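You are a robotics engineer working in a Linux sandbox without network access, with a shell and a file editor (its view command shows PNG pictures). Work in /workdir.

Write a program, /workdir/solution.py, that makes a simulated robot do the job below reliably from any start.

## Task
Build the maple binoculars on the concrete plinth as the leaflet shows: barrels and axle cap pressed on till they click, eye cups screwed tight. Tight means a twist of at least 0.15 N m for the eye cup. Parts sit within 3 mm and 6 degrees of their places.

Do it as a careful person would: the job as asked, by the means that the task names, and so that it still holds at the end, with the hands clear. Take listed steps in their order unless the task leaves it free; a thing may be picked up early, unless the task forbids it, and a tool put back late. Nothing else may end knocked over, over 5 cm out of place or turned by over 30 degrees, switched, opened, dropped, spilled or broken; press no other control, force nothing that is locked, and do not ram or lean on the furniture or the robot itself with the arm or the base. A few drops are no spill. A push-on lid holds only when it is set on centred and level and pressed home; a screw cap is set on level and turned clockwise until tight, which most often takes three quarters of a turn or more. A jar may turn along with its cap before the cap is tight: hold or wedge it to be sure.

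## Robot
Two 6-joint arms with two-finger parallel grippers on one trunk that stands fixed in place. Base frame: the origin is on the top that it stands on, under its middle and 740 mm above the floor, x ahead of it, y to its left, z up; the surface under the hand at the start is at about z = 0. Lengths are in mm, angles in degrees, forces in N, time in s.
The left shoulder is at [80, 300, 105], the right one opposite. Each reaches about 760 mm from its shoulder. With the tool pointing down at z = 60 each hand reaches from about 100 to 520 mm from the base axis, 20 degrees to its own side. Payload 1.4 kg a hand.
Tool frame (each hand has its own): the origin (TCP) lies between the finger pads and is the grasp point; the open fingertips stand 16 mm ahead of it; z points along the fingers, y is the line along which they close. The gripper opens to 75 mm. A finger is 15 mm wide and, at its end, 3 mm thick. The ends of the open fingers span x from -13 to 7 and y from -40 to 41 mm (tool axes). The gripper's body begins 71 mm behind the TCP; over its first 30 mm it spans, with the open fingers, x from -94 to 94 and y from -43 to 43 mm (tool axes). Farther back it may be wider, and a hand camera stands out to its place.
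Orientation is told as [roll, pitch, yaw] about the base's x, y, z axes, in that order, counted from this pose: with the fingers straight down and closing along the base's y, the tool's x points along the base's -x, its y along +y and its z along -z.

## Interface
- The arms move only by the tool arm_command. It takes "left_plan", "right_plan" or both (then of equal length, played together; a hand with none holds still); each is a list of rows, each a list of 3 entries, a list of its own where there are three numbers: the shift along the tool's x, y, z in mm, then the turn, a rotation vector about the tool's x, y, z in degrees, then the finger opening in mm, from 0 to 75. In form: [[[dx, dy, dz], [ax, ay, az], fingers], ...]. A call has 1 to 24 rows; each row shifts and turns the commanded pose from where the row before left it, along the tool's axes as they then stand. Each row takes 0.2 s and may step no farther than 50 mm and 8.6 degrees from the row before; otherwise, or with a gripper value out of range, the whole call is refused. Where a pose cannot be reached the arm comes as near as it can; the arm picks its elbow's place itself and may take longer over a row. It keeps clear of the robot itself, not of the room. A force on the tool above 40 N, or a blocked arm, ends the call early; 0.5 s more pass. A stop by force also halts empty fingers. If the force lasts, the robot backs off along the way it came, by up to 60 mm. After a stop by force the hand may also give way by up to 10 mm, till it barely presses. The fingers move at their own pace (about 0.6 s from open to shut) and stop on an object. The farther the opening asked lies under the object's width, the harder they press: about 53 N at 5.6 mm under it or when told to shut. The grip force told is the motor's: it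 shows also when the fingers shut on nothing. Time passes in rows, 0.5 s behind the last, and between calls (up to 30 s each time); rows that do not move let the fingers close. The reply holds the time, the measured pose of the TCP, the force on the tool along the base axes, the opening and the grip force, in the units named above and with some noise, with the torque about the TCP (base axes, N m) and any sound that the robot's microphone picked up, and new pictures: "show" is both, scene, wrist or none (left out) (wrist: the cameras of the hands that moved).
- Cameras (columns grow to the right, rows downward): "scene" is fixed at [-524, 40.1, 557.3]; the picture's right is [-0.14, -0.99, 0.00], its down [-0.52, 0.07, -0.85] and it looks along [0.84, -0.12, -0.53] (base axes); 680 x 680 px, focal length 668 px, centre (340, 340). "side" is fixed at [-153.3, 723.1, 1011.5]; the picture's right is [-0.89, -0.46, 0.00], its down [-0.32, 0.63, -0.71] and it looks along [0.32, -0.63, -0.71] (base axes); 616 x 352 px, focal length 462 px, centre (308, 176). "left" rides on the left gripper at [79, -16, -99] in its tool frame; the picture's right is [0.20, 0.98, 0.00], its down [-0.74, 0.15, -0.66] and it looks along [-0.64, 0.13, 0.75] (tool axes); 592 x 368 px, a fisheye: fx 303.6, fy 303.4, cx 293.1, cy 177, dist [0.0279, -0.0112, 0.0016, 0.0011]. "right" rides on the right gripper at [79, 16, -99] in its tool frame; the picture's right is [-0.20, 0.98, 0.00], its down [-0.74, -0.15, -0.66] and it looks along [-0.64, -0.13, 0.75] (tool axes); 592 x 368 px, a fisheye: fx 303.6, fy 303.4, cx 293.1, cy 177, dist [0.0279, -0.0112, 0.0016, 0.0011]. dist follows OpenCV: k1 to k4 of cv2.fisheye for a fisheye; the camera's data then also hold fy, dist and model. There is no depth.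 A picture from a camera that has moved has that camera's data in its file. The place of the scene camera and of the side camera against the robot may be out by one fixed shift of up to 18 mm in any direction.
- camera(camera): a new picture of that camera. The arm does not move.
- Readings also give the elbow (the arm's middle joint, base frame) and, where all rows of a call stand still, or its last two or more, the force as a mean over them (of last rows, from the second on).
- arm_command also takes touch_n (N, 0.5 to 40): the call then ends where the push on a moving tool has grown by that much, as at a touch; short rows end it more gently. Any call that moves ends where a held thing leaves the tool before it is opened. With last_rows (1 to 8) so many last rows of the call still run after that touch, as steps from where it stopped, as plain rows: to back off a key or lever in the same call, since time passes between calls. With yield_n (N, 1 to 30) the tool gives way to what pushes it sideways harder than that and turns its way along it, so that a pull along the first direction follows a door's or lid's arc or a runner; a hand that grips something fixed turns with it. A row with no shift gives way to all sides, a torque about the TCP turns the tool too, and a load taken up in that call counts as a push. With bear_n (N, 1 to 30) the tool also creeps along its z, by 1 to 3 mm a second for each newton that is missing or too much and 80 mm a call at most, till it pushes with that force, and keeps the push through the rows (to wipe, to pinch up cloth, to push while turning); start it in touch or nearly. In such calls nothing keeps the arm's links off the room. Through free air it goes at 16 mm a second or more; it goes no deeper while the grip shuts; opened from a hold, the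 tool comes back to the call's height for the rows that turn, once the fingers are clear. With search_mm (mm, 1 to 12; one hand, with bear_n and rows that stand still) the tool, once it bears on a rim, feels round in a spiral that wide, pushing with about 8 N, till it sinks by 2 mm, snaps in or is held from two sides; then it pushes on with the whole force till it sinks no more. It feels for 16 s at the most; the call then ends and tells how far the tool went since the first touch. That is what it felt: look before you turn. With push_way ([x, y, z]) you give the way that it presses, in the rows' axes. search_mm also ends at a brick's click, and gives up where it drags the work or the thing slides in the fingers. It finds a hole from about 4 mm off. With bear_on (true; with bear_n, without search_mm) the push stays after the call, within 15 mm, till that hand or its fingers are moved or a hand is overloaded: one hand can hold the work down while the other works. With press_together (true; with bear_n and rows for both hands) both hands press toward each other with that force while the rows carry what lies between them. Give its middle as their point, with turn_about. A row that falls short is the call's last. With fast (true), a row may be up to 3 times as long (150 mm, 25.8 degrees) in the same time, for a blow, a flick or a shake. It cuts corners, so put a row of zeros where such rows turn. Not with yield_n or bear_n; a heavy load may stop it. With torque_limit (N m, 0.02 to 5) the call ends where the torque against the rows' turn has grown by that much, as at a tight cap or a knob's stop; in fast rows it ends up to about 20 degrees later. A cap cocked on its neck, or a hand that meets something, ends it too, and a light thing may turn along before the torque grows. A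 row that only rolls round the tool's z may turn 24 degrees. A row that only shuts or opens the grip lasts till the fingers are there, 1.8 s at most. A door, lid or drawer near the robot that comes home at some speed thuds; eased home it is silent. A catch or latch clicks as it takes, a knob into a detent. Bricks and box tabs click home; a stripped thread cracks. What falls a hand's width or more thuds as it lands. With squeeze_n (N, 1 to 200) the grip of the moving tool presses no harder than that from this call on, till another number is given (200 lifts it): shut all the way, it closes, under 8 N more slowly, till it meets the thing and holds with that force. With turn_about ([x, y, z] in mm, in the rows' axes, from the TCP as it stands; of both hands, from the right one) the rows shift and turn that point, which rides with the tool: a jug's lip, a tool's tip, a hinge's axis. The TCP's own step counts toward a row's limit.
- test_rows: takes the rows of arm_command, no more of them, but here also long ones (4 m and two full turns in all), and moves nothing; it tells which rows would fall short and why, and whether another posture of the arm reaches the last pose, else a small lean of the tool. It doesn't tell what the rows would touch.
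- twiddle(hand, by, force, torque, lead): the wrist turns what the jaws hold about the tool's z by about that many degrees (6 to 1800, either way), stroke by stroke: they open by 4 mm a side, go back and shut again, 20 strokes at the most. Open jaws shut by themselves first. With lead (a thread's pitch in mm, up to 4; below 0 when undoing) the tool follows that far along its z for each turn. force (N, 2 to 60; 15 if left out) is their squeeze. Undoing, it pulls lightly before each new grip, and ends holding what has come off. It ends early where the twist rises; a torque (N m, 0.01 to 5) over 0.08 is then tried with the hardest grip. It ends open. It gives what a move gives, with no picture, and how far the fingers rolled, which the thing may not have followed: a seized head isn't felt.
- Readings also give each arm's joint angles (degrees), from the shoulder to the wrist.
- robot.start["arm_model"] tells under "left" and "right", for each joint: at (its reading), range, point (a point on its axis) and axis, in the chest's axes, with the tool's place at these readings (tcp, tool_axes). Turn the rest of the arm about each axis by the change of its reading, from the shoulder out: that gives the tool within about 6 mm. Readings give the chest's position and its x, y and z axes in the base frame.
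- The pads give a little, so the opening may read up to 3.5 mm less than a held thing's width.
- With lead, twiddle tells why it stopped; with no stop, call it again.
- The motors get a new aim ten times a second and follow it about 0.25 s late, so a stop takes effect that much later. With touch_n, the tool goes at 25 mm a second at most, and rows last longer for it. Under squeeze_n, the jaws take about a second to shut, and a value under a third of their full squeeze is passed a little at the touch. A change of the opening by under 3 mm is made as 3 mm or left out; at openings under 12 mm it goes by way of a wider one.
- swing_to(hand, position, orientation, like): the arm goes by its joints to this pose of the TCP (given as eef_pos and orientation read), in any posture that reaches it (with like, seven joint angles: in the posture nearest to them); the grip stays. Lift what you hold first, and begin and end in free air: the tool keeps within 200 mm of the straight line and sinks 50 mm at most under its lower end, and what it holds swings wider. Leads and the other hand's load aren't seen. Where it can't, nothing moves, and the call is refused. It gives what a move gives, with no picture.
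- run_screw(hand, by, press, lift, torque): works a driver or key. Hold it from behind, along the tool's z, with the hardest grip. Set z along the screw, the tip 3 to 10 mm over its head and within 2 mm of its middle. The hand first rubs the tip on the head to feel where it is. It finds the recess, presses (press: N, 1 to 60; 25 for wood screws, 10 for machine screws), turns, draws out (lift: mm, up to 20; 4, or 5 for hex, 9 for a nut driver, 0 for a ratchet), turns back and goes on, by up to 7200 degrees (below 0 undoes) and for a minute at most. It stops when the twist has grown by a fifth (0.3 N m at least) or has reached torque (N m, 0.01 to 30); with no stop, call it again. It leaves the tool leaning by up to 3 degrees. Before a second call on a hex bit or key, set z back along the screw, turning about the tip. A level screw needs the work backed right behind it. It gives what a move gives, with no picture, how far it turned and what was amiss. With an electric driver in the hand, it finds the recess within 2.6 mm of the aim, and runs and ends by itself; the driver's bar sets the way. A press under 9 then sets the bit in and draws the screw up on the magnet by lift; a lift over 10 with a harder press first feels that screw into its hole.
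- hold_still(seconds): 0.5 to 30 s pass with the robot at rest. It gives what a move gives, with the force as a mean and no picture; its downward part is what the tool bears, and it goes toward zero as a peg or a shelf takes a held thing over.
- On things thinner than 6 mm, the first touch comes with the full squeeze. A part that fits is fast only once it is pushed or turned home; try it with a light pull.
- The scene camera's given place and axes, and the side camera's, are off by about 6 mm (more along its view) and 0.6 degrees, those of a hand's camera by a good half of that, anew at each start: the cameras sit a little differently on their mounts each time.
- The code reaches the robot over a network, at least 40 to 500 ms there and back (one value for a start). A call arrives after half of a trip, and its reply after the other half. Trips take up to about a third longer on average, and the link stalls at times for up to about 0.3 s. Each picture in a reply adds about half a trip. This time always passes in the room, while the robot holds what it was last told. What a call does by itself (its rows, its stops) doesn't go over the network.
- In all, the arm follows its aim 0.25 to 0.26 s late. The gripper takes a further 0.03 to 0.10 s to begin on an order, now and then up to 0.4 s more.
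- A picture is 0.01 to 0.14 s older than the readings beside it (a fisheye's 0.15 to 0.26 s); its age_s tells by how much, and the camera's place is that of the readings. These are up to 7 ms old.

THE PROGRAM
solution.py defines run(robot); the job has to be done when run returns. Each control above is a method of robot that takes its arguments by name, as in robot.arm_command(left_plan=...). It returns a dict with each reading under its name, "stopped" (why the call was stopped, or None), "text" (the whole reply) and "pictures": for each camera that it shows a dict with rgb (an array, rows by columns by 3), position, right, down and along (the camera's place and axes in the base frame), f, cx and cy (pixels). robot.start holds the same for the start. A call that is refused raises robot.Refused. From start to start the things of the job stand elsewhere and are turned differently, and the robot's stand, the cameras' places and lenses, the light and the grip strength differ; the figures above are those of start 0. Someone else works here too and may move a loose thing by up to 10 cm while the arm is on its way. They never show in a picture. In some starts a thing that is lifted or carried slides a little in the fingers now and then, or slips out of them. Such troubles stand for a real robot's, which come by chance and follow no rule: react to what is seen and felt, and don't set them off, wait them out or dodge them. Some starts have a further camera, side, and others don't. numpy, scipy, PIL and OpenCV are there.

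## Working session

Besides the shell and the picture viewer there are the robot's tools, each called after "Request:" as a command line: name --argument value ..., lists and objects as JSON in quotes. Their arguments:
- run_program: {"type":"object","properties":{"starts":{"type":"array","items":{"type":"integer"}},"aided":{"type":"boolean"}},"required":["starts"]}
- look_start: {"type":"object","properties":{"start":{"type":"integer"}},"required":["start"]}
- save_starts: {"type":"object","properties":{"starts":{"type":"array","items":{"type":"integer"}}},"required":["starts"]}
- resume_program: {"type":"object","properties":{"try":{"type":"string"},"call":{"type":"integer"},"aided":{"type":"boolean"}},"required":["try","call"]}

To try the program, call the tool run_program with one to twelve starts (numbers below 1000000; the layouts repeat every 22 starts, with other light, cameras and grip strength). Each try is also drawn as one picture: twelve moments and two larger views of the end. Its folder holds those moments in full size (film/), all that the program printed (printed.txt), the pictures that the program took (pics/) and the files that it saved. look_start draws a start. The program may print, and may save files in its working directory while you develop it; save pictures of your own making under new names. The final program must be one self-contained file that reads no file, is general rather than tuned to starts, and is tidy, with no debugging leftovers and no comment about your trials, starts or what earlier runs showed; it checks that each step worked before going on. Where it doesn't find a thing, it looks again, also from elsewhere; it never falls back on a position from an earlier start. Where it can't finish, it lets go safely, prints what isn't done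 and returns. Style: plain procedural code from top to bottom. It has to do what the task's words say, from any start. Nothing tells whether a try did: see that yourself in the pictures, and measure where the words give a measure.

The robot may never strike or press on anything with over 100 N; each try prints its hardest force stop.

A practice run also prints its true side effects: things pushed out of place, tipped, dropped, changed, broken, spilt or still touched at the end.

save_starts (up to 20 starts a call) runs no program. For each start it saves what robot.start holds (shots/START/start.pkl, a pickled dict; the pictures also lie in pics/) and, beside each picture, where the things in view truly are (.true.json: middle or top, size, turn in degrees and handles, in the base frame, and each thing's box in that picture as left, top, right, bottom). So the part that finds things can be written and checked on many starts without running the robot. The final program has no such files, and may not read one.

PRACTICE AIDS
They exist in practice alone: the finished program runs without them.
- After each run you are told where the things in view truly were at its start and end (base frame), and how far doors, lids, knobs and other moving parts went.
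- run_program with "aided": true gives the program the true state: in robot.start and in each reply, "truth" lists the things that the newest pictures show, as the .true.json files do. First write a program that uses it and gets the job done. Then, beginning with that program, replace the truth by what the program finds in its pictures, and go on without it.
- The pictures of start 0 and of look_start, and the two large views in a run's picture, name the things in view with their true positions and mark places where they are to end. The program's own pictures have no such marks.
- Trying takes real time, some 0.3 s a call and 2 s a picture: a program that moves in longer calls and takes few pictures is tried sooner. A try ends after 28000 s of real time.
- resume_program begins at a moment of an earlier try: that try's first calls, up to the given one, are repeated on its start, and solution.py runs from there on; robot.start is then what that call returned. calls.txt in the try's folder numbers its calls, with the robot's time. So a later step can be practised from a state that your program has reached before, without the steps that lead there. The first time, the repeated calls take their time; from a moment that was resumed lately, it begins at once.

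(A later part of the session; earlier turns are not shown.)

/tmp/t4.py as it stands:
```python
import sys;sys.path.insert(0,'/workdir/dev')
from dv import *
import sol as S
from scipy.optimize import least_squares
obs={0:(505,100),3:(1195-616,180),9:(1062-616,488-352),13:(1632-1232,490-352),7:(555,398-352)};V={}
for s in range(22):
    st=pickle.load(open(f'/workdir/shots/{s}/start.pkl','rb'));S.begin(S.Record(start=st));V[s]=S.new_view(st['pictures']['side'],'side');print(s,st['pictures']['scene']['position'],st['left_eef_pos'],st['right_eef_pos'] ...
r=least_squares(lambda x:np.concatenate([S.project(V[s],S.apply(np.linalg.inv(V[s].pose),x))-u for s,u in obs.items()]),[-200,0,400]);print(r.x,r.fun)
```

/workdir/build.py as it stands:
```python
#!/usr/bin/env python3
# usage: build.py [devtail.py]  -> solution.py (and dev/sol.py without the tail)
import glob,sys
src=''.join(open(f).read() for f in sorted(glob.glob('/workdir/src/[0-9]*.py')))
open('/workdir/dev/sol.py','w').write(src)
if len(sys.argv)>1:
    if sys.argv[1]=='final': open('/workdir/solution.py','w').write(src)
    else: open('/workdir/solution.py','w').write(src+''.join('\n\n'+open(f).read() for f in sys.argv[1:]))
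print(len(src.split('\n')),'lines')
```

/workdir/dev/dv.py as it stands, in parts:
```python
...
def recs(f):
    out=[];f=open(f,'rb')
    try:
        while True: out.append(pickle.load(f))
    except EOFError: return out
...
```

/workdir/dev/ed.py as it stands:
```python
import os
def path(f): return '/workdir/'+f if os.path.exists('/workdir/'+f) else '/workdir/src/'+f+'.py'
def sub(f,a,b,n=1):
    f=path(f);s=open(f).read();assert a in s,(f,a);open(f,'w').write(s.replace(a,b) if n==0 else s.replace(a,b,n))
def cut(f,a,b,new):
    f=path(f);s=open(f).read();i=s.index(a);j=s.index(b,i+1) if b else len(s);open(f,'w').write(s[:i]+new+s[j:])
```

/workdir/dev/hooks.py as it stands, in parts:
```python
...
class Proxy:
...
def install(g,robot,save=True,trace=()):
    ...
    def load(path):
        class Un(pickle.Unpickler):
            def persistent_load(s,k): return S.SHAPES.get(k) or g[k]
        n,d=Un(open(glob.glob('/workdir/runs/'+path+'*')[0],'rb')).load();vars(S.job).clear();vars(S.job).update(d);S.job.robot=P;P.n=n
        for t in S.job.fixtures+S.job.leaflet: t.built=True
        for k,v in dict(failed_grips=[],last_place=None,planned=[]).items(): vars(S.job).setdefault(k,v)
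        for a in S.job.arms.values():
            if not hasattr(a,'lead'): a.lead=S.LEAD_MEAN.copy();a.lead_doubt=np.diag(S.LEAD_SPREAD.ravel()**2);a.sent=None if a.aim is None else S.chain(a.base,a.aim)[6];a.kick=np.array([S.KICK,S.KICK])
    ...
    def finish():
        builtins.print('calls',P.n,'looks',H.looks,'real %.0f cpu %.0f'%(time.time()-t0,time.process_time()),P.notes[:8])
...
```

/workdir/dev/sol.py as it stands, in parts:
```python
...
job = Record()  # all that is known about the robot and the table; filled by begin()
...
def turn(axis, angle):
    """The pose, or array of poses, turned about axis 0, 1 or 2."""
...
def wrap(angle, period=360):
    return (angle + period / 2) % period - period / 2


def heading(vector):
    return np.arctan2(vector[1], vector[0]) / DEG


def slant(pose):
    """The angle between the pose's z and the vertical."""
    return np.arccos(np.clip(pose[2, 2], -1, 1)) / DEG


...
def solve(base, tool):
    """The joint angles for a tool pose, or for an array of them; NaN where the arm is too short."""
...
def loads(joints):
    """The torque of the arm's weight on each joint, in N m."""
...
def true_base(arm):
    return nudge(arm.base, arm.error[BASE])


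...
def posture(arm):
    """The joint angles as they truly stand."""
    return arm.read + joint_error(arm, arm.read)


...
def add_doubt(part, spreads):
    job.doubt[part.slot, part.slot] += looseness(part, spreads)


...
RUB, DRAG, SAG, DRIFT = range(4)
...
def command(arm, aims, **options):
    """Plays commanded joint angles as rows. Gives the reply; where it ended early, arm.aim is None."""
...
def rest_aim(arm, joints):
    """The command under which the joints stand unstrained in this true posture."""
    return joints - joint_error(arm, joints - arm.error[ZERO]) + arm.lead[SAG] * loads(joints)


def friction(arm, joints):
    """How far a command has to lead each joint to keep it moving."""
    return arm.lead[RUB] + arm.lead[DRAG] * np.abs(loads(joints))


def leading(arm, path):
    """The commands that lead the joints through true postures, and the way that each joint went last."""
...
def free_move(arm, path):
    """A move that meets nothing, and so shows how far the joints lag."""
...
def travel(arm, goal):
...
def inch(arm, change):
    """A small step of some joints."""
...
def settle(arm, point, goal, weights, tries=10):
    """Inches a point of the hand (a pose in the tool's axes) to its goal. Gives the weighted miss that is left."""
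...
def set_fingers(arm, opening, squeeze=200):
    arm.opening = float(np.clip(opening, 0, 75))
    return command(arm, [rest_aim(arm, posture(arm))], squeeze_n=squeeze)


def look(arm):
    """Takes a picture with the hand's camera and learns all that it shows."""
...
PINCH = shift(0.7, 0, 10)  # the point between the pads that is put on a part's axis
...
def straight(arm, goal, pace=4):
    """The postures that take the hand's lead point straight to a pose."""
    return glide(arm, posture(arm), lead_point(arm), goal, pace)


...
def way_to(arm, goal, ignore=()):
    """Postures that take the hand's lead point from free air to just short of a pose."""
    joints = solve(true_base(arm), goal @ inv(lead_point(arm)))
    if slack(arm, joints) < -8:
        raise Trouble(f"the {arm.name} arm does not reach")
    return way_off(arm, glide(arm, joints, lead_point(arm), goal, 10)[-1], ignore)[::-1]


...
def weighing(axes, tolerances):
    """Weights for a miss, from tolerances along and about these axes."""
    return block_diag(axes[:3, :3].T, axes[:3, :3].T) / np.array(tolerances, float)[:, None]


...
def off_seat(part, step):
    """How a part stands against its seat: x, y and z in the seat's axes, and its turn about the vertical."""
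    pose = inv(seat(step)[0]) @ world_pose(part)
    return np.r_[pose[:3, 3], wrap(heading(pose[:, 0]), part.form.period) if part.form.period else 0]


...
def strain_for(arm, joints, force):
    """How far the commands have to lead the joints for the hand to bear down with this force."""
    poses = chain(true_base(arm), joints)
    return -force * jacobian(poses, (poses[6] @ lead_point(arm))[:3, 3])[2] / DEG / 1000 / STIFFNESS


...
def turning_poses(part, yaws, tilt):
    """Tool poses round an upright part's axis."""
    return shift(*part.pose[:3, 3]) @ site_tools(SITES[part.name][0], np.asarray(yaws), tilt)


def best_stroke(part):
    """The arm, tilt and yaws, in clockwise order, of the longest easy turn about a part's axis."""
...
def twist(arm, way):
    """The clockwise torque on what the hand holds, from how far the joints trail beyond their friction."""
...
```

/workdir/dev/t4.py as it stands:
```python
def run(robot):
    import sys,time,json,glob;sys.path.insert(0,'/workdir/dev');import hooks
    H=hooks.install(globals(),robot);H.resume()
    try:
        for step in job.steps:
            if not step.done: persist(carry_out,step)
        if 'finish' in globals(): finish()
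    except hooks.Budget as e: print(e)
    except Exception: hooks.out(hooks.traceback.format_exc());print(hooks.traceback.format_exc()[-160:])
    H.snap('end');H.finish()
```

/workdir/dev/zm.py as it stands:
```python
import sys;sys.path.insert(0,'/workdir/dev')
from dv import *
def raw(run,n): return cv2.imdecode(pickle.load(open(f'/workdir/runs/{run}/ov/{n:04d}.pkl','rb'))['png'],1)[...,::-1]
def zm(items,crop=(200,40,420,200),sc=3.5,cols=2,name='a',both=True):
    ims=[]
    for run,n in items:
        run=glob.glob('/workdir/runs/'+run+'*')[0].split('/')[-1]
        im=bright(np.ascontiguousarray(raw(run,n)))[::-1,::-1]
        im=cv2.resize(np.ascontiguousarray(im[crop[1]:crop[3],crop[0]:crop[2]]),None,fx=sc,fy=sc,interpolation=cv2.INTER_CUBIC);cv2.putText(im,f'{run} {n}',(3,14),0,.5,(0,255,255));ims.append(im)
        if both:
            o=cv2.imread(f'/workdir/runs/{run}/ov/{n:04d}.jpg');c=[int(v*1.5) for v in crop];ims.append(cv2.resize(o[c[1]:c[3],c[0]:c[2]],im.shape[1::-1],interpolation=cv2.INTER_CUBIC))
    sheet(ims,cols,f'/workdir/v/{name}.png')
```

View /workdir/v/a.png

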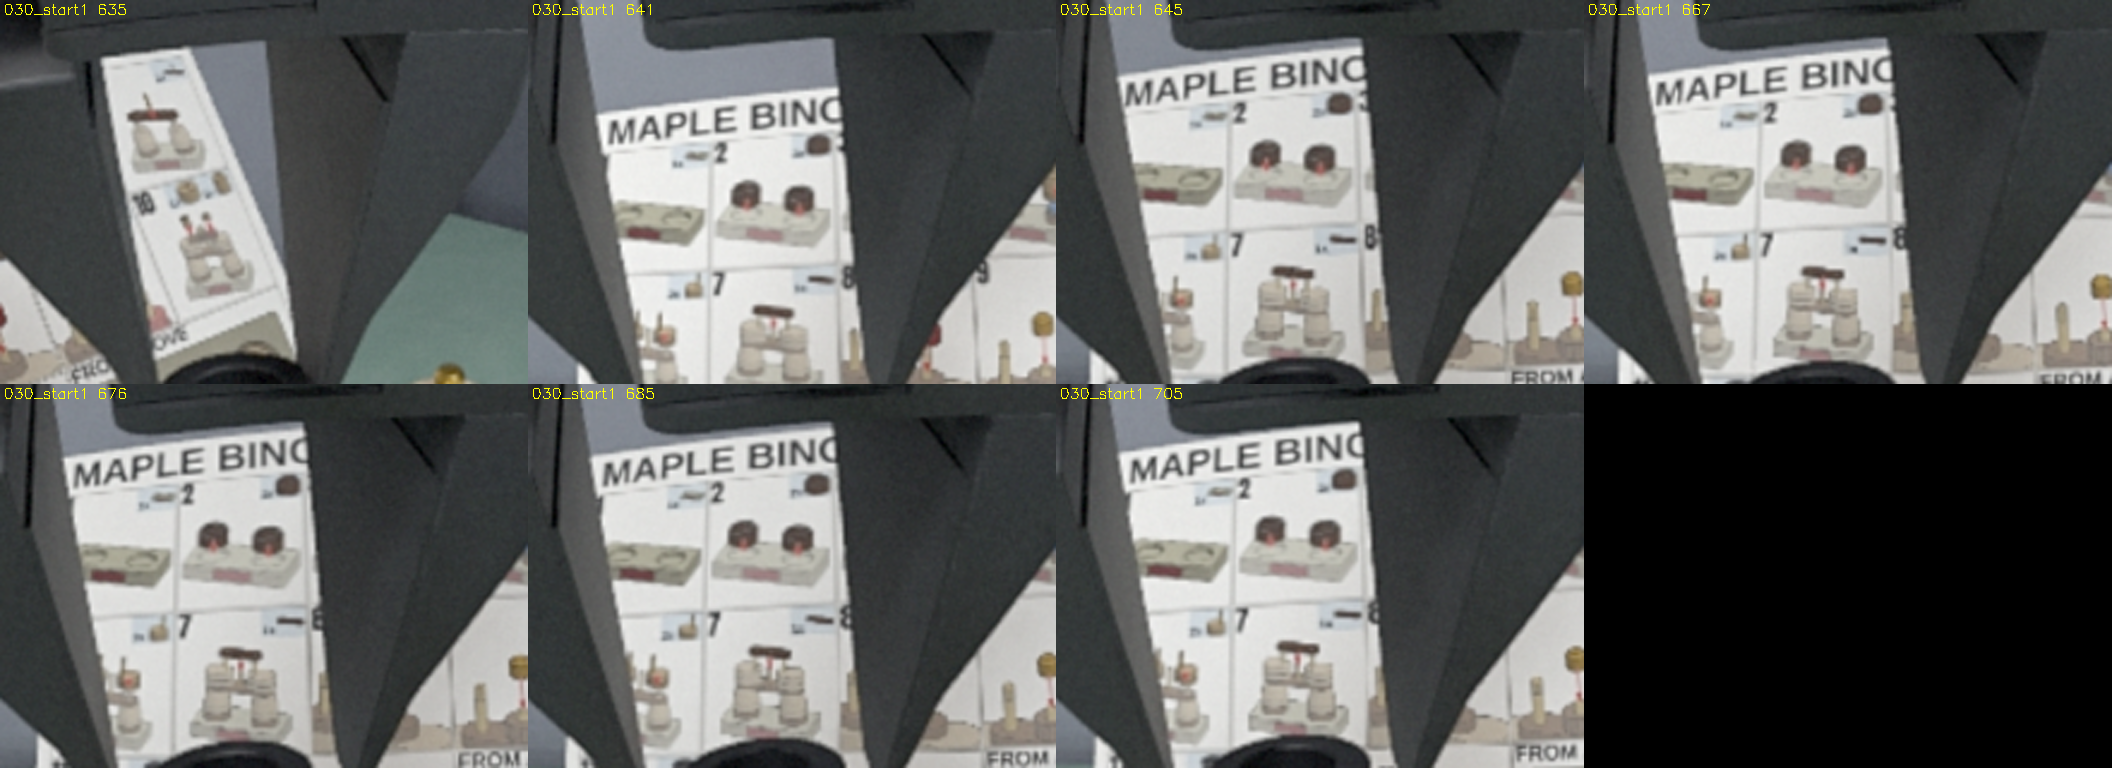

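```bash
cd /workdir; ./build.py dev/t4.py; python3 - <<'E'
import sys;sys.path.insert(0,'dev')
from aims import *
for f in sorted(glob.glob('runs/030_start1/ov/*.pkl')):
    n=int(f[-8:-4])
    if n>636:
        d=pickle.load(open(f,'rb'));P={p['number']:p for p in d['parts']}
        print(n,(P[9]['pose']-P[8]['pose'])[:3,3],'slant %.1f %.1f'%(S.slant(P[9]['pose']),S.slant(P[8]['pose'])), P[8]['pose'][:3,3],P[0]['pose'][:3,3],S.heading(P[0]['pose'][:,0]))
from zm import zm
zm([('030_start1',n) for n in (635,641,645,667,676,685,705)],(200,170,400,340),2.4,4,both=False)
print([ (a[0],a[-1]) for a in recs('runs/030_start1/inch.pkl')][-1])
E
```

```text
2250 lines
639 [ 0.35 -0.04 26.  ] slant 0.0 0.4 [ 356.97 -193.75  153.81] [ 376.98 -218.7     0.19] -47.70377712834054
641 [ 1.33 -0.21 28.71] slant 0.6 0.4 [ 356.95 -193.72  153.81] [ 376.94 -218.7     0.18] -47.7058978264469
643 [ 0.62 -0.18 29.41] slant 0.7 0.4 [ 357.12 -193.71  153.69] [ 376.96 -218.71    0.18] -47.70581155805357
645 [ 0.54 -0.17 29.56] slant 0.7 0.3 [ 357.17 -193.7   153.65] [ 376.95 -218.71    0.18] -47.70597164048828
654 [ 0.49 -0.11 29.7 ] slant 0.7 0.3 [ 357.22 -193.69  153.61] [ 376.95 -218.71    0.18] -47.70636806258632
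656 [ 0.46 -0.13 29.69] slant 0.7 0.3 [ 357.24 -193.69  153.6 ] [ 376.95 -218.72    0.18] -47.70670314892873
658 [ 0.47 -0.13 29.69] slant 0.7 0.3 [ 357.26 -193.68  153.58] [ 376.95 -218.72    0.18] -47.70685062174387
667 [ 0.52 -0.13 29.77] slant 0.8 0.2 [ 357.28 -193.68  153.56] [ 376.95 -218.72    0.18] -47.70677057304838
676 [ 0.26 -0.23 29.45] slant 0.8 0.2 [ 357.3  -193.68  153.53] [ 376.95 -218.72    0.18] -47.706405686943
685 [-0.04 -0.4  29.16] slant 0.7 0.1 [ 357.3  -193.69  153.51] [ 376.95 -218.72    0.18] -47.70649227607822
691 [-0.27 -0.68 28.89] slant 0.7 0.1 [ 357.29 -193.7   153.51] [ 376.95 -218.72    0.18] -47.70646523811548
693 [-0.27 -0.7  28.85] slant 0.7 0.1 [ 357.29 -193.71  153.5 ] [ 376.95 -218.72    0.18] -47.706955728650314
695 [-0.27 -0.72 28.88] slant 0.6 0.1 [ 357.29 -193.73  153.5 ] [ 376.95 -218.72    0.18] -47.70699980751798
705 [-0.31 -0.69 28.93] slant 0.6 0.1 [ 357.28 -193.74  153.5 ] [ 376.95 -218.72    0.18] -47.706782608267936
(708, array([[ 0.63,  0.53,  0.52,  1.66,  1.09,  0.93],
       [ 0.  ,  0.14,  0.15,  0.  ,  0.  ,  0.  ],
       [ 0.  , -0.02, -0.07, -0.02, -0.01,  0.  ],
       [-0.4 ,  2.12,  0.39, -0.15, -0.17, -0.01]]))
```

View /workdir/v/a.png

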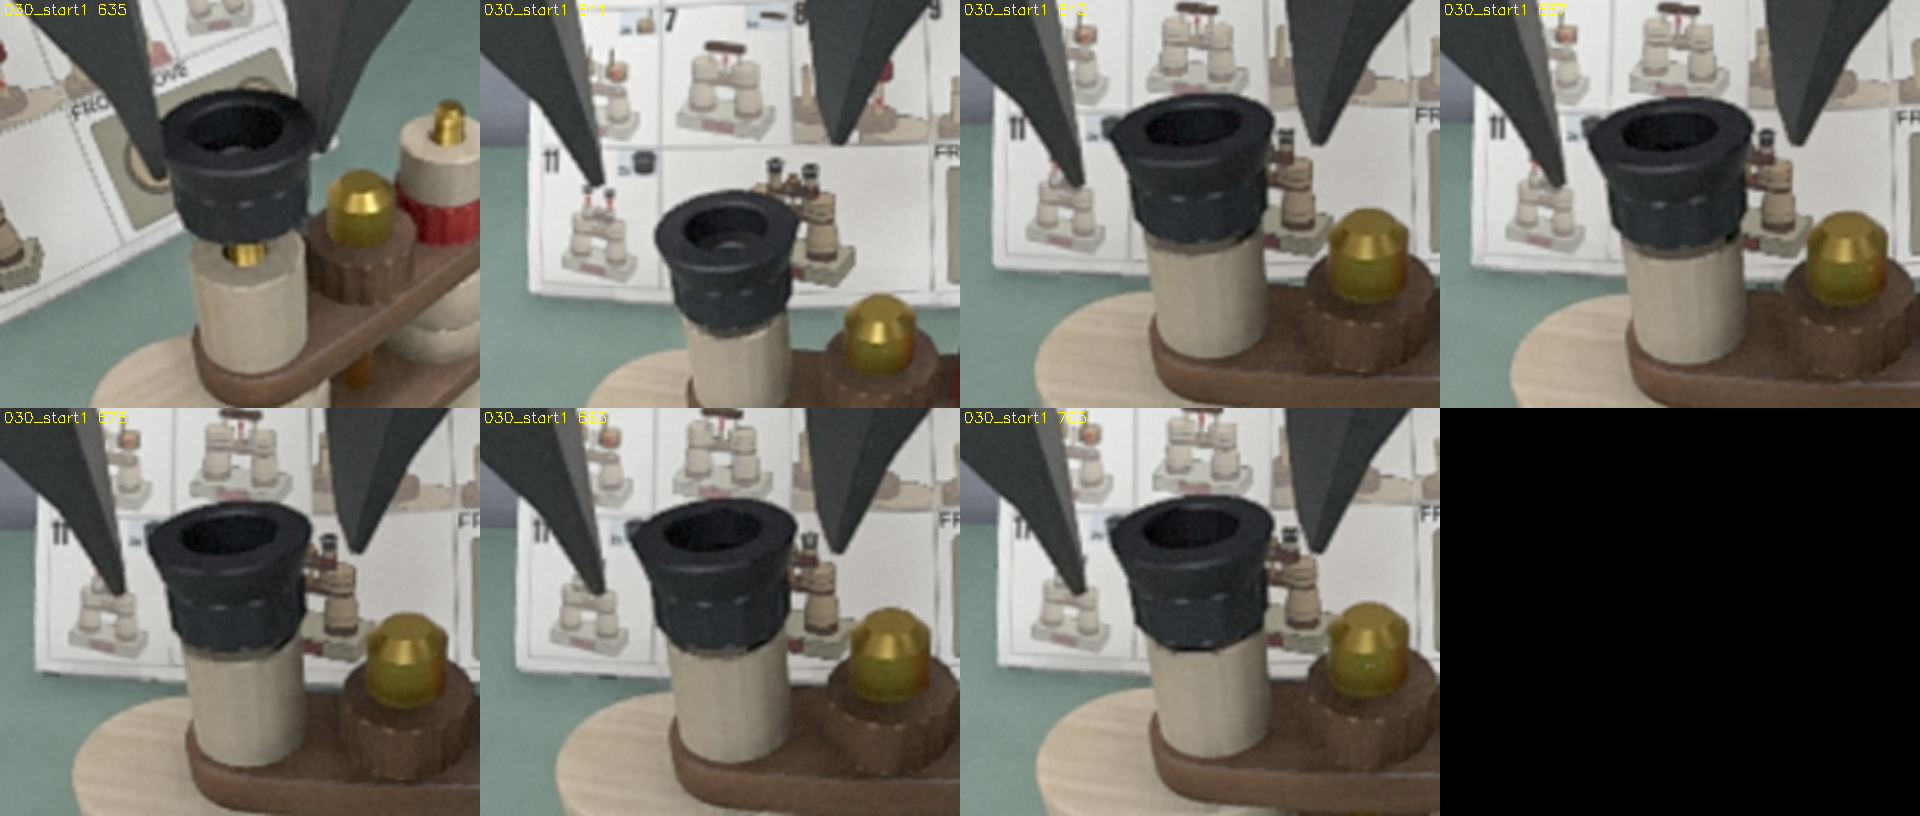

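```bash
cd /workdir; head -3 runs/030_start1/calls.txt; tail -2 runs/030_start1/calls.txt; ls runs/030_start1/st | tail -8; python3 - <<'E'
import sys;sys.path.insert(0,'dev')
from ed import *
sub('5_move',"return command(arm, [rest_aim(arm, posture(arm))], squeeze_n=squeeze)","return command(arm, [rest_aim(arm, posture(arm))] * (2 if squeeze == 200 else 5), squeeze_n=squeeze)")
E
cat > dev/t5.py <<'E'
def run(robot):
    import sys,time,json,glob,pickle;sys.path.insert(0,'/workdir/dev');import hooks
    H=hooks.install(globals(),robot);H.load('030_start1/st/0639_screw');H.verbose=0
    part=job.steps[15].part;stroke=best_stroke(part);arm=stroke.arm;width=31
    def postures(): return solve(true_base(arm), turning_poses(part, stroke.yaws, stroke.tilt))
    def start(): return turning_poses(part, stroke.yaws[0], stroke.tilt) @ PINCH
    def truth():
        t=[x for x in H.P.truth or [] if x['name']=='eye cup' and x['centre'][2]>100];p=[x for x in H.P.truth or [] if x['name']=='long eyepiece']
        return t[0] if t else None,p[0] if p else None
    def one(squeeze,**opt):
        add_doubt(part,[.3,.3,.5,.1,.1,0]);look(arm);t,p=truth()
        H.say('TRUTH',t and {k:v for k,v in t.items() if k not in('box','name','size')},p and p['centre'],'est %.2f'%off_seat(part,job.steps[15])[2])
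        settle(arm,PINCH,start(),weighing(turn(2,stroke.yaws[0]),[1,.7,1.2,1.5,1.5,4]))
        r=set_fingers(arm,0,squeeze=squeeze);path=postures()[1:];aims,_=leading(arm,path)
        aims=[aim+strain_for(arm,j,4) for aim,j in zip(aims,path)]
        for rows in np.array_split(np.arange(len(path)),1 if opt else 3):
            r=command(arm,[aims[i] for i in rows],**opt)
            if arm.aim is None: H.say('   stopped',r['stopped'],r['right_wrist_torque'],r['right_joint angles']);break
            way=np.sign(path[rows[-1]]-path[rows[-1]-1]);j=posture(arm)
            H.say('   sq',squeeze,opt,'grip',r['right_grip_force'],'w',arm.width,'twist %.2f'%twist(arm,way),'beyond',arm.strain-arm.lead[SAG]*loads(j)-way*friction(arm,j),r['right_force'],r['right_wrist_torque'])
        set_fingers(arm,width+12);free_move(arm,postures()[::-1] if arm.aim is not None and not r['stopped'] else straight(arm,start()))
        return t
    try:
        arm.opening=width+12
        travel(arm,way_to(arm,start(),[part])[0]);look(arm);free_move(arm,way_to(arm,start(),[part]));look(arm);free_move(arm,straight(arm,start()))
        key=None;last=None
        for i in range(26):
            t=one(10,**({'torque_limit':0.1} if i in(2,3) else {}))
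            key=key or [k for k in t if 'turn' in k or 'yaw' in k][0]
            if last is not None and i>4 and abs(wrap(t[key]-last))<12: break
            last=t[key]
        for lim in(.1,.15,.2,.3): one(10,torque_limit=lim)
        for sq in (7,14,20,28,40,53): one(sq)
        one(10)
    except Exception: hooks.out(hooks.traceback.format_exc());print(hooks.traceback.format_exc()[-160:])
    H.finish()
E
./build.py dev/t5.py; python3 -c "
import json;print(json.load(open('/workdir/shots/1/pics/000_right.true.json'))['things'][0])"
```

```text
1 1.0 s swing_to
2 5.5 s arm_command
3 6.6 s swing_to
709 1375.2 s arm_command
710 1376.7 s arm_command
0627_put_on.pkl
0632_engage.pkl
0639_screw_tight.pkl
0652_carry_out.pkl
0652_screw_tight.pkl
0689_carry_out.pkl
0689_screw_tight.pkl
0710_end.pkl
2250 lines
{'name': 'concrete plinth', 'centre': [375.0, -214.0, 16.0], 'size': [190.0, 91.0, 32.0], 'yaw': -47.0, 'tilt': 0, 'foot_top_z': [0.0, 32.0], 'box': [259, -144, 552, 154]}
```

```bash
cd /workdir; ls; ls runs | tail -8; cat dev/t5.py; wc -l src/*
```

```text
build.py
dev
kin0.py
mp.py
pics
runs
shots
solution.py
src
start0
t.py
tl.py
v
028_start1
028_start14
028_start18
028_start21
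028_start8
028_start9
029_start1
030_start1
def run(robot):
    import sys,time,json,glob,pickle;sys.path.insert(0,'/workdir/dev');import hooks
    H=hooks.install(globals(),robot);H.load('030_start1/st/0639_screw');H.verbose=0
    part=job.steps[15].part;stroke=best_stroke(part);arm=stroke.arm;width=31
    def postures(): return solve(true_base(arm), turning_poses(part, stroke.yaws, stroke.tilt))
    def start(): return turning_poses(part, stroke.yaws[0], stroke.tilt) @ PINCH
    def truth():
        t=[x for x in H.P.truth or [] if x['name']=='eye cup' and x['centre'][2]>100];p=[x for x in H.P.truth or [] if x['name']=='long eyepiece']
        return t[0] if t else None,p[0] if p else None
    def one(squeeze,**opt):
        add_doubt(part,[.3,.3,.5,.1,.1,0]);look(arm);t,p=truth()
        H.say('TRUTH',t and {k:v for k,v in t.items() if k not in('box','name','size')},p and p['centre'],'est %.2f'%off_seat(part,job.steps[15])[2])
        settle(arm,PINCH,start(),weighing(turn(2,stroke.yaws[0]),[1,.7,1.2,1.5,1.5,4]))
        r=set_fingers(arm,0,squeeze=squeeze);path=postures()[1:];aims,_=leading(arm,path)
        aims=[aim+strain_for(arm,j,4) for aim,j in zip(aims,path)]
        for rows in np.array_split(np.arange(len(path)),1 if opt else 3):
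            r=command(arm,[aims[i] for i in rows],**opt)
            if arm.aim is None: H.say('   stopped',r['stopped'],r['right_wrist_torque'],r['right_joint angles']);break
            way=np.sign(path[rows[-1]]-path[rows[-1]-1]);j=posture(arm)
            H.say('   sq',squeeze,opt,'grip',r['right_grip_force'],'w',arm.width,'twist %.2f'%twist(arm,way),'beyond',arm.strain-arm.lead[SAG]*loads(j)-way*friction(arm,j),r['right_force'],r['right_wrist_torque'])
        set_fingers(arm,width+12);free_move(arm,postures()[::-1] if arm.aim is not None and not r['stopped'] else straight(arm,start()))
        return t
    try:
        arm.opening=width+12
        travel(arm,way_to(arm,start(),[part])[0]);look(arm);free_move(arm,way_to(arm,start(),[part]));look(arm);free_move(arm,straight(arm,start()))
        key=None;last=None
        for i in range(26):
            t=one(10,**({'torque_limit':0.1} if i in(2,3) else {}))
            key=key or [k for k in t if 'turn' in k or 'yaw' in k][0]
            if last is not None and i>4 and abs(wrap(t[key]-last))<12: break
            last=t[key]
        for lim in(.1,.15,.2,.3): one(10,torque_limit=lim)
        for sq in (7,14,20,28,40,53): one(sq)
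        one(10)
    except Exception: hooks.out(hooks.traceback.format_exc());print(hooks.traceback.format_exc()[-160:])
    H.finish()
   241 src/1_base.py
   153 src/2_arm.py
   415 src/3_see.py
   134 src/4_find.py
   313 src/5_move.py
   239 src/6_survey.py
   269 src/7_hand.py
   376 src/8_build.py
   109 src/9_run.py
  2249 total
```

```bash
cd /workdir; cat src/8_build.py
```

```text
# ---------------------------------------------------------------- the leaflet

def leaflet_steps(plinth):
    """The steps in their order. Sides count from the plinth's label: -1 is left, 1 is right.

    A part goes over or into its guides (a step, and x and z of the guide's top) till it lies on its bed.
    """
    steps = []

    def step(name, guides, bed, level, side=0):
        steps.append(Record(name=name, guides=guides, bed=bed, level=level, side=side, part=None, done=False,
                            number=len(steps)))
        return steps[-1]

    base, sides = Record(part=plinth), (-1, 1)
    hoods = {side: step("lens hood", [(base, side * BARREL_X, 32)], base, 22) for side in sides}
    for side in sides:
        step("lens", [(hoods[side], 0, 33)], hoods[side], 25.7)
    pegs = {side: (step("barrel", [(hoods[side], 0, 33)], hoods[side], 25.7), 0, 75) for side in sides}
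    bridge = step("bridge", [pegs[-1], pegs[1]], pegs[-1][0], 52)
    pins = {side: (step("prism housing", [pegs[side]], bridge, 10, side), 20, 78) for side in sides}
    yoke = step("yoke", [pins[-1], pins[1]], pins[-1][0], 32)
    focus = step("focus ring", [(bridge, 0, 74)], yoke, 11)
    dioptre = step("dioptre ring", [pins[1]], yoke, 11)
    step("axle cap", [(bridge, 0, 74)], focus, 13)
    left = step("long eyepiece", [pins[-1]], yoke, 11)
    right = step("short eyepiece", [pins[1]], dioptre, 12)
    step("eye cup", [pins[-1]], left, 26)
    step("eye cup", [pins[1]], right, 14)
    return steps


def standing(step):
    return step.part.pose if step.part else seat(step)[0]


def seat(step):
    """Where a step's part belongs, as the parts under it now stand, and how far above that it meets its guides."""
    tops = np.array([apply(standing(guide), np.array([x, 0, z])) for guide, x, z in step.guides])
    bed = standing(step.bed)
    facing = heading(tops[1] - tops[0]) if len(tops) > 1 else heading(bed[:, 0]) + 180 * (step.side > 0)
    level = (bed @ [*apply(inv(bed), tops.mean(0))[:2], step.level, 1])[2]
    return shift(*tops.mean(0)[:2], level) @ turn(2, facing), tops[:, 2].max() - level


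def spins(form, spacing=360):
    """The turns about its own axis that leave a part looking alike."""
    return turn(2, np.arange(0, 360, form.period or spacing))


DROP = {"lens": 3}  # let go this far above the seat, as the fingers cannot follow
PRESSED, SCREWED = ("barrel", "axle cap"), ("eye cup",)
HOVER = 3
SWAY = [0.3, 0.3, 0.02, 0.05, 0.05, 0.1]  # how a guide may move from one picture to the next
PLAY = 0.65  # between a part and its guide


def grip_for(step, part, pose):
    """The best way to take a part from this pose straight to its seat, once the steps before are done; or None."""
    if lies(pose):
        return None
    before = [other for other in job.steps[:step.number] if not other.part]
    gone = [other for other in job.parts if not other.built and other.name in {s.name for s in before} - {step.name}]
    job.planned = [fixture(SHAPES[other.name], seat(other)[0]) for other in before]
    place, depth = seat(step)
    goals = shift(z=DROP.get(part.name, 0)) @ place @ spins(part.form, 20)
    grip = best_grip(part, holds(part, pose, gone), goals, depth + 2, gone)
    job.planned = []
    return grip


# ---------------------------------------------------------------- moving a part to where it can be taken

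def spots(part, arms):
    """Free places on the table for a part, the handiest for these arms first."""
    room = free_room(part) - part.form.size * 0.75
    radii = [norm(CELLS - arm.base[:3, 3], axis=1) for arm in job.arms.values()]
    mover = np.min([norm(CELLS - arm.base[:3, 3], axis=1) for arm in arms], 0)
    plinth = named("plinth")[0]
    builder = radii[np.argmin([norm(plinth.pose[:3, 3] - arm.base[:3, 3]) for arm in job.arms.values()])]
    cost = 150 / np.clip(room, 1, 60) + ((mover - 340) / 150) ** 2 + ((builder - 320) / 150) ** 2
    cost += 3 * np.exp(-distance_to(plinth.form.layers, apply(inv(plinth.pose), CELLS)) / 60)
    cost[(room < 15) | (CELLS[:, 0] < 20)] = np.inf
    while np.isfinite(cost.min()):
        spot = CELLS[cost.argmin()]
        cost[norm(CELLS - spot, axis=1) < 35] = np.inf
        yield spot


def set_downs(part, spot, leaning):
    """The poses in which a part may be let go to stand on a spot. One that was lying may be left leaning."""
    if leaning:
        return np.array([touch_down(part, shift(*spot) @ turn(2, yaw) @ turn(1, lean))
                         for yaw in ALL_ROUND[::2] for lean in (0, 14, 28)])
    return shift(*spot) @ turn(2, job.random.uniform(0, 360, 1) if part.form.period else ALL_ROUND)


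def move_nearer(step, part):
    """Moves a part, standing it up if it lies, to a place from where it can be taken to its seat."""
    def standing_on(spot):
        grip = best_grip(part, ways, set_downs(part, spot, lies(part.pose)), 10)
        return grip, grip and grip_for(step, part, grip.goal if part.form.period else shift(*spot))

    def lying_on(spot):
        grip = best_grip(part, ways, lying_pose(part.form, *spot[:2], job.random.uniform(0, 360))[None], 10)
        return grip, grip and best_grip(part, holds(part, grip.goal), set_downs(part, spot, True), 10)

    ways = holds(part, part.pose)
    if not ways:
        raise Trouble(f"the {part.name} is out of reach")
    for attempt in (standing_on, lying_on) if lies(part.pose) else (standing_on,):
        options = []
        for spot in itertools.islice(spots(part, [way.arm for way in ways]), 24):
            grip, onward = attempt(spot)
            if onward:
                grip.cost += onward.cost
                options.append(grip)
            if len(options) == 4:
                break
        if options:
            grip = cheapest(options)
            pick(grip)
            return put_down(grip.arm)
    raise Trouble(f"there is no way to bring the {part.name} nearer")


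def set_aside(arm):
    """Puts the held part back on the table."""
    part = held_by(arm)
    way = Record(arm=arm, tools=inv(in_hand(part))[None], cost=np.zeros(1), width=part.width)
    for spot in itertools.islice(spots(part, [arm]), 24):
        poses = [lying_pose(part.form, *spot[:2], yaw) @ spin for yaw in ALL_ROUND[::2] for spin in spins(part.form, 30)]
        grip = best_grip(part, [way], shift(*spot) @ turn(2, ALL_ROUND), 10)
        grip = grip or part.form.lying and best_grip(part, [way], np.array(poses), 10)
        if grip:
            part.planned = grip.goal @ grip.tool
            return put_down(arm)
    raise Trouble(f"there is no place to put the {part.name} down")


# ---------------------------------------------------------------- putting a part on

def best_spin(arm, step):
    """How to turn the held part about its axis so that the hand has the most room at the seat."""
    part = held_by(arm)
    (place, depth), options = seat(step), spins(part.form, 10)
    tools = shift(z=DROP.get(part.name, 0)) @ place @ options @ inv(in_hand(part))
    cost = hand_cost(arm, tools, part.width + 10, depth + 2)
    planned = np.array([norm(rotvec(tool @ inv(part.planned))) for tool in tools])
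    return options[np.argmin(np.minimum(cost, 50) + planned / 30)]


def off_seat(part, step):
    """How a part stands against its seat: x, y and z in the seat's axes, and its turn about the vertical."""
    pose = inv(seat(step)[0]) @ world_pose(part)
    return np.r_[pose[:3, 3], wrap(heading(pose[:, 0]), part.form.period) if part.form.period else 0]


def by_seat(step, spin, offset):
    """The pose that stands against the seat by such an offset."""
    return seat(step)[0] @ shift(*offset[:3]) @ turn(2, offset[3]) @ spin


def bring_over(arm, step):
    """Carries the held part to just above its guides. Gives its turn about its axis."""
    part, spin = held_by(arm), best_spin(arm, step)

    def over(height):
        return by_seat(step, spin, [0, 0, seat(step)[1] + height, 0])

    travel(arm, way_to(arm, over(HOVER))[0])
    check_hold(arm)
    free_move(arm, way_to(arm, over(HOVER)))
    check_hold(arm)
    free_move(arm, straight(arm, over(HOVER + 1)))
    settle(arm, in_hand(part), over(HOVER + 1), weighing(np.eye(4), [1.5, 1.5, 2, 0.7, 0.7, 1 if part.form.period else 6]))
    return spin


def shoulder_sweep(arm, point):
    """How the shoulder shifts and turns the hand at this point for each mm that it raises it."""
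    sweep = jacobian(chain(true_base(arm), posture(arm)), point)[:, 1]
    return sweep / sweep[2]


def dip(arm, distance):
    """Lowers the held part by the shoulder alone, which stirs no other joint."""
    start = posture(arm)
    rate = jacobian(chain(true_base(arm), start), world_pose(held_by(arm))[:3, 3])[2, 1]
    drive(arm, np.linspace(start, start - np.eye(6)[1] * distance / rate, 4)[1:])


def line_up(arm, step, spin, offset):
    """Holds the part so that a dip takes it through this offset. Gives the offset that it will truly pass."""
    part = held_by(arm)
    tolerances = [0.25, 0.25, 2, 3, 3, {0: 8, 180: 0.3, 360: 0.8}[part.form.period]]
    for attempt in range(8):
        for guide, _, _ in step.guides:
            add_doubt(guide.part, SWAY)
        check_hold(arm)
        entry = by_seat(step, spin, offset)
        sweep = shoulder_sweep(arm, entry[:3, 3])
        weights = weighing(np.eye(4), tolerances) @ (np.eye(6) - np.outer(sweep * [1, 1, 0, 1, 1, 1], np.eye(6)[2]))
        goal = nudge(entry, sweep * HOVER)
        if norm(weights @ gap(world_pose(part), goal)) < 1.2 + 0.1 * attempt:
            break
        settle(arm, in_hand(part), goal, weights * 0.8, 2)
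    now = off_seat(part, step)
    return now - (now[2] - offset[2]) * np.r_[sweep[:3] @ seat(step)[0][:3, :3], 0]


def engage(arm, step, spin):
    """Tries the held part on its guides till it goes in. Gives the offset at which it did.

    A picture leaves the part's place in doubt, most of all along the line of sight. That doubt is kept as a cloud
    of possible errors, which each blocked try thins out by where and how high it was blocked.
    """
    part = held_by(arm)
    place, depth = seat(step)
    sight_line = unit(place[:3, 3] + depth * UP - (tool_pose(arm) @ mount(arm))[:3, 3]) @ place[:3, :3]
    errors = job.random.normal(size=(2000, 4)) * [0.35, 0.35, 0.3, 0.3]
    errors += np.outer(job.random.normal(size=2000), np.r_[sight_line, 0])
    errors[::4] *= 2.5
    belief = np.ones(len(errors))
    span = part.form.layers[0].x1 * (len(step.guides) > 1)

    def fits(offsets):
        miss = offsets[..., None, :] + errors
        return 1 / (1 + (np.hypot(miss[..., 0], np.abs(miss[..., 1]) + span * DEG * np.abs(miss[..., 3])) / PLAY) ** 6)

    for _ in range(16):
        options = -errors[job.random.choice(len(errors), 150, p=belief / belief.sum())] * [1, 1, 1, span > 0]
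        offset = line_up(arm, step, spin, options[np.argmax(fits(options) @ belief)] + [0, 0, depth, 0])
        for _ in range(3):
            before = off_seat(part, step)[2] - depth
            dip(arm, max(before, 0) + 5)
            height = off_seat(part, step)[2] - depth
            if height < -3 or before - height < 1 or height > 0:
                break
        if press_home(arm) if step.name in PRESSED else height < -3:
            return offset
        belief *= (1.02 - fits(offset)) * (0.03 + np.exp(-0.5 * ((height + errors[:, 2]) / 0.8) ** 2))
        dip(arm, min(height, 0) - HOVER - 1.5)
    raise Trouble(f"the {part.name} does not go on")


def slide_home(arm, step, spin, offset):
    """Lowers the part down its guides, and jiggles it where it catches."""
    part, goal = held_by(arm), DROP.get(step.name, 0)
    for attempt in range(10):
        jiggle = job.random.normal(size=4) * [1, 1, 0, 2] * (attempt > 1)
        depth = max(goal - 2, off_seat(part, step)[2] - (40 if attempt == 0 else 8))
        drive(arm, straight(arm, by_seat(step, spin, np.r_[offset[:2], depth, offset[3]] + jiggle), 3))
        if off_seat(part, step)[2] < goal + 1.2:
            return
    raise Trouble(f"the {part.name} sticks on its way down")


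def strain_for(arm, joints, force):
    """How far the commands have to lead the joints for the hand to bear down with this force."""
    poses = chain(true_base(arm), joints)
    return -force * jacobian(poses, (poses[6] @ lead_point(arm))[:3, 3])[2] / DEG / 1000 / STIFFNESS


def relax(arm):
    command(arm, [rest_aim(arm, posture(arm))] * 2)


def press_home(arm):
    """Presses the held part straight down, harder and harder. Tells whether it has clicked."""
    joints = posture(arm)
    rest = rest_aim(arm, joints) + friction(arm, joints) * (JOINTS == 1)
    for low, high in ((0, 10), (10, 17), (17, 23), (23, 29), (29, 35)):
        reply = command(arm, [rest + strain_for(arm, joints, force) for force in np.linspace(low, high, 5)[1:]])
        if reply.get("heard") or arm.aim is None:
            break
    relax(arm)
    return any(sound in str(reply.get("heard")) for sound in ("snap", "click"))


def put_on(arm, step):
    part = held_by(arm)
    spin = bring_over(arm, step)
    offset = engage(arm, step, spin)
    if step.name not in PRESSED + SCREWED:
        slide_home(arm, step, spin, offset)
    let_go(arm, by_seat(step, np.eye(4), [0, 0, 0, 0]), [0.7, 0.7, 1, 0.7, 0.7, 1.5])
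    part.built, step.part = True, part
    leave(arm)
    look(arm)


# ---------------------------------------------------------------- screwing

STROKE_STEP = 5  # degrees for a row
TIGHT = 0.24  # N m; well above what is asked, as friction blurs the measure


def turning_poses(part, yaws, tilt):
    """Tool poses round an upright part's axis."""
    return shift(*part.pose[:3, 3]) @ site_tools(SITES[part.name][0], np.asarray(yaws), tilt)


def best_stroke(part):
    """The arm, tilt and yaws, in clockwise order, of the longest easy turn about a part's axis."""
    yaws, options = np.arange(540, -180, -STROKE_STEP), []
    for arm, tilt in itertools.product(job.arms.values(), range(10, 40, 5)):
        cost = hand_cost(arm, turning_poses(part, yaws[:len(yaws) // 2], tilt), SITES[part.name][0].width + 12, ignore=[part])
        for count in (7, 11, 15, 19):
            worst = np.lib.stride_tricks.sliding_window_view(np.tile(cost, 2), count).max(1)
            first = worst.argmin()
            options.append(Record(arm=arm, tilt=tilt, yaws=yaws[first:first + count],
                                  cost=worst[first] + 100 / count + tilt / 5 + (arm is not job.working)))
    if not np.isfinite(cheapest(options).cost):
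        raise Trouble(f"there is no room to turn the {part.name}")
    return cheapest(options)


def twist(arm, way):
    """The clockwise torque on what the hand holds, from how far the joints trail beyond their friction."""
    joints = posture(arm)
    poses = chain(true_base(arm), joints)
    by_wrench = jacobian(poses, (poses[6] @ PINCH)[:3, 3]).T * np.repeat([1 / DEG / 1000, 1], 3) / STIFFNESS[:, None]
    beyond = arm.strain - arm.lead[SAG] * loads(joints) - way * friction(arm, joints)
    prior = np.diag(np.square([1.5, 1.5, 4, 0.05, 0.05, 1]))
    return -(prior @ by_wrench.T @ np.linalg.solve(by_wrench @ prior @ by_wrench.T + 0.3 ** 2 * np.eye(6), beyond))[5]


def turn_through(arm, path):
    """Turns the gripped part, bearing down lightly. Gives the torques felt on the way."""
    aims, _ = leading(arm, path)
    aims = [aim + strain_for(arm, joints, 4) for aim, joints in zip(aims, path)]
    felt = []
    for rows in np.array_split(np.arange(len(path)), 3):
        command(arm, [aims[row] for row in rows])
        if arm.aim is None:
            raise Trouble(f"the {arm.name} arm was stopped as it turned")
        felt.append(twist(arm, np.sign(path[rows[-1]] - path[rows[-1] - 1])))
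    relax(arm)
    return felt


def screw_tight(part):
    """Turns a part clockwise, stroke by stroke. The grip is light, so the fingers slip rather than strip the thread."""
    stroke = best_stroke(part)
    arm, width = stroke.arm, SITES[part.name][0].width

    def postures():
        return solve(true_base(arm), turning_poses(part, stroke.yaws, stroke.tilt))

    def start():
        return turning_poses(part, stroke.yaws[0], stroke.tilt) @ PINCH

    take_over(arm)
    arm.opening = width + 12
    travel(arm, way_to(arm, start(), [part])[0])
    look(arm)
    free_move(arm, way_to(arm, start(), [part]))
    look(arm)
    free_move(arm, straight(arm, start()))
    for count in range(30):
        add_doubt(part, [0.3, 0.3, 0.5, 0.1, 0.1, 0])
        look(arm)
        settle(arm, PINCH, start(), weighing(turn(2, stroke.yaws[0]), [1, 0.7, 1.2, 1.5, 1.5, 4]))
        set_fingers(arm, 0, squeeze=10 + 2 * max(count - 12, 0))
        if not width - 6 < arm.width < width + 2:
            set_fingers(arm, width + 12)
            raise Trouble(f"the grip on the {part.name} has failed")
        felt = turn_through(arm, postures()[1:])
        set_fingers(arm, width + 12)
        if np.mean(felt) > TIGHT:
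            return leave(arm)
        free_move(arm, postures()[::-1])
    raise Trouble(f"the {part.name} does not get tight")
```

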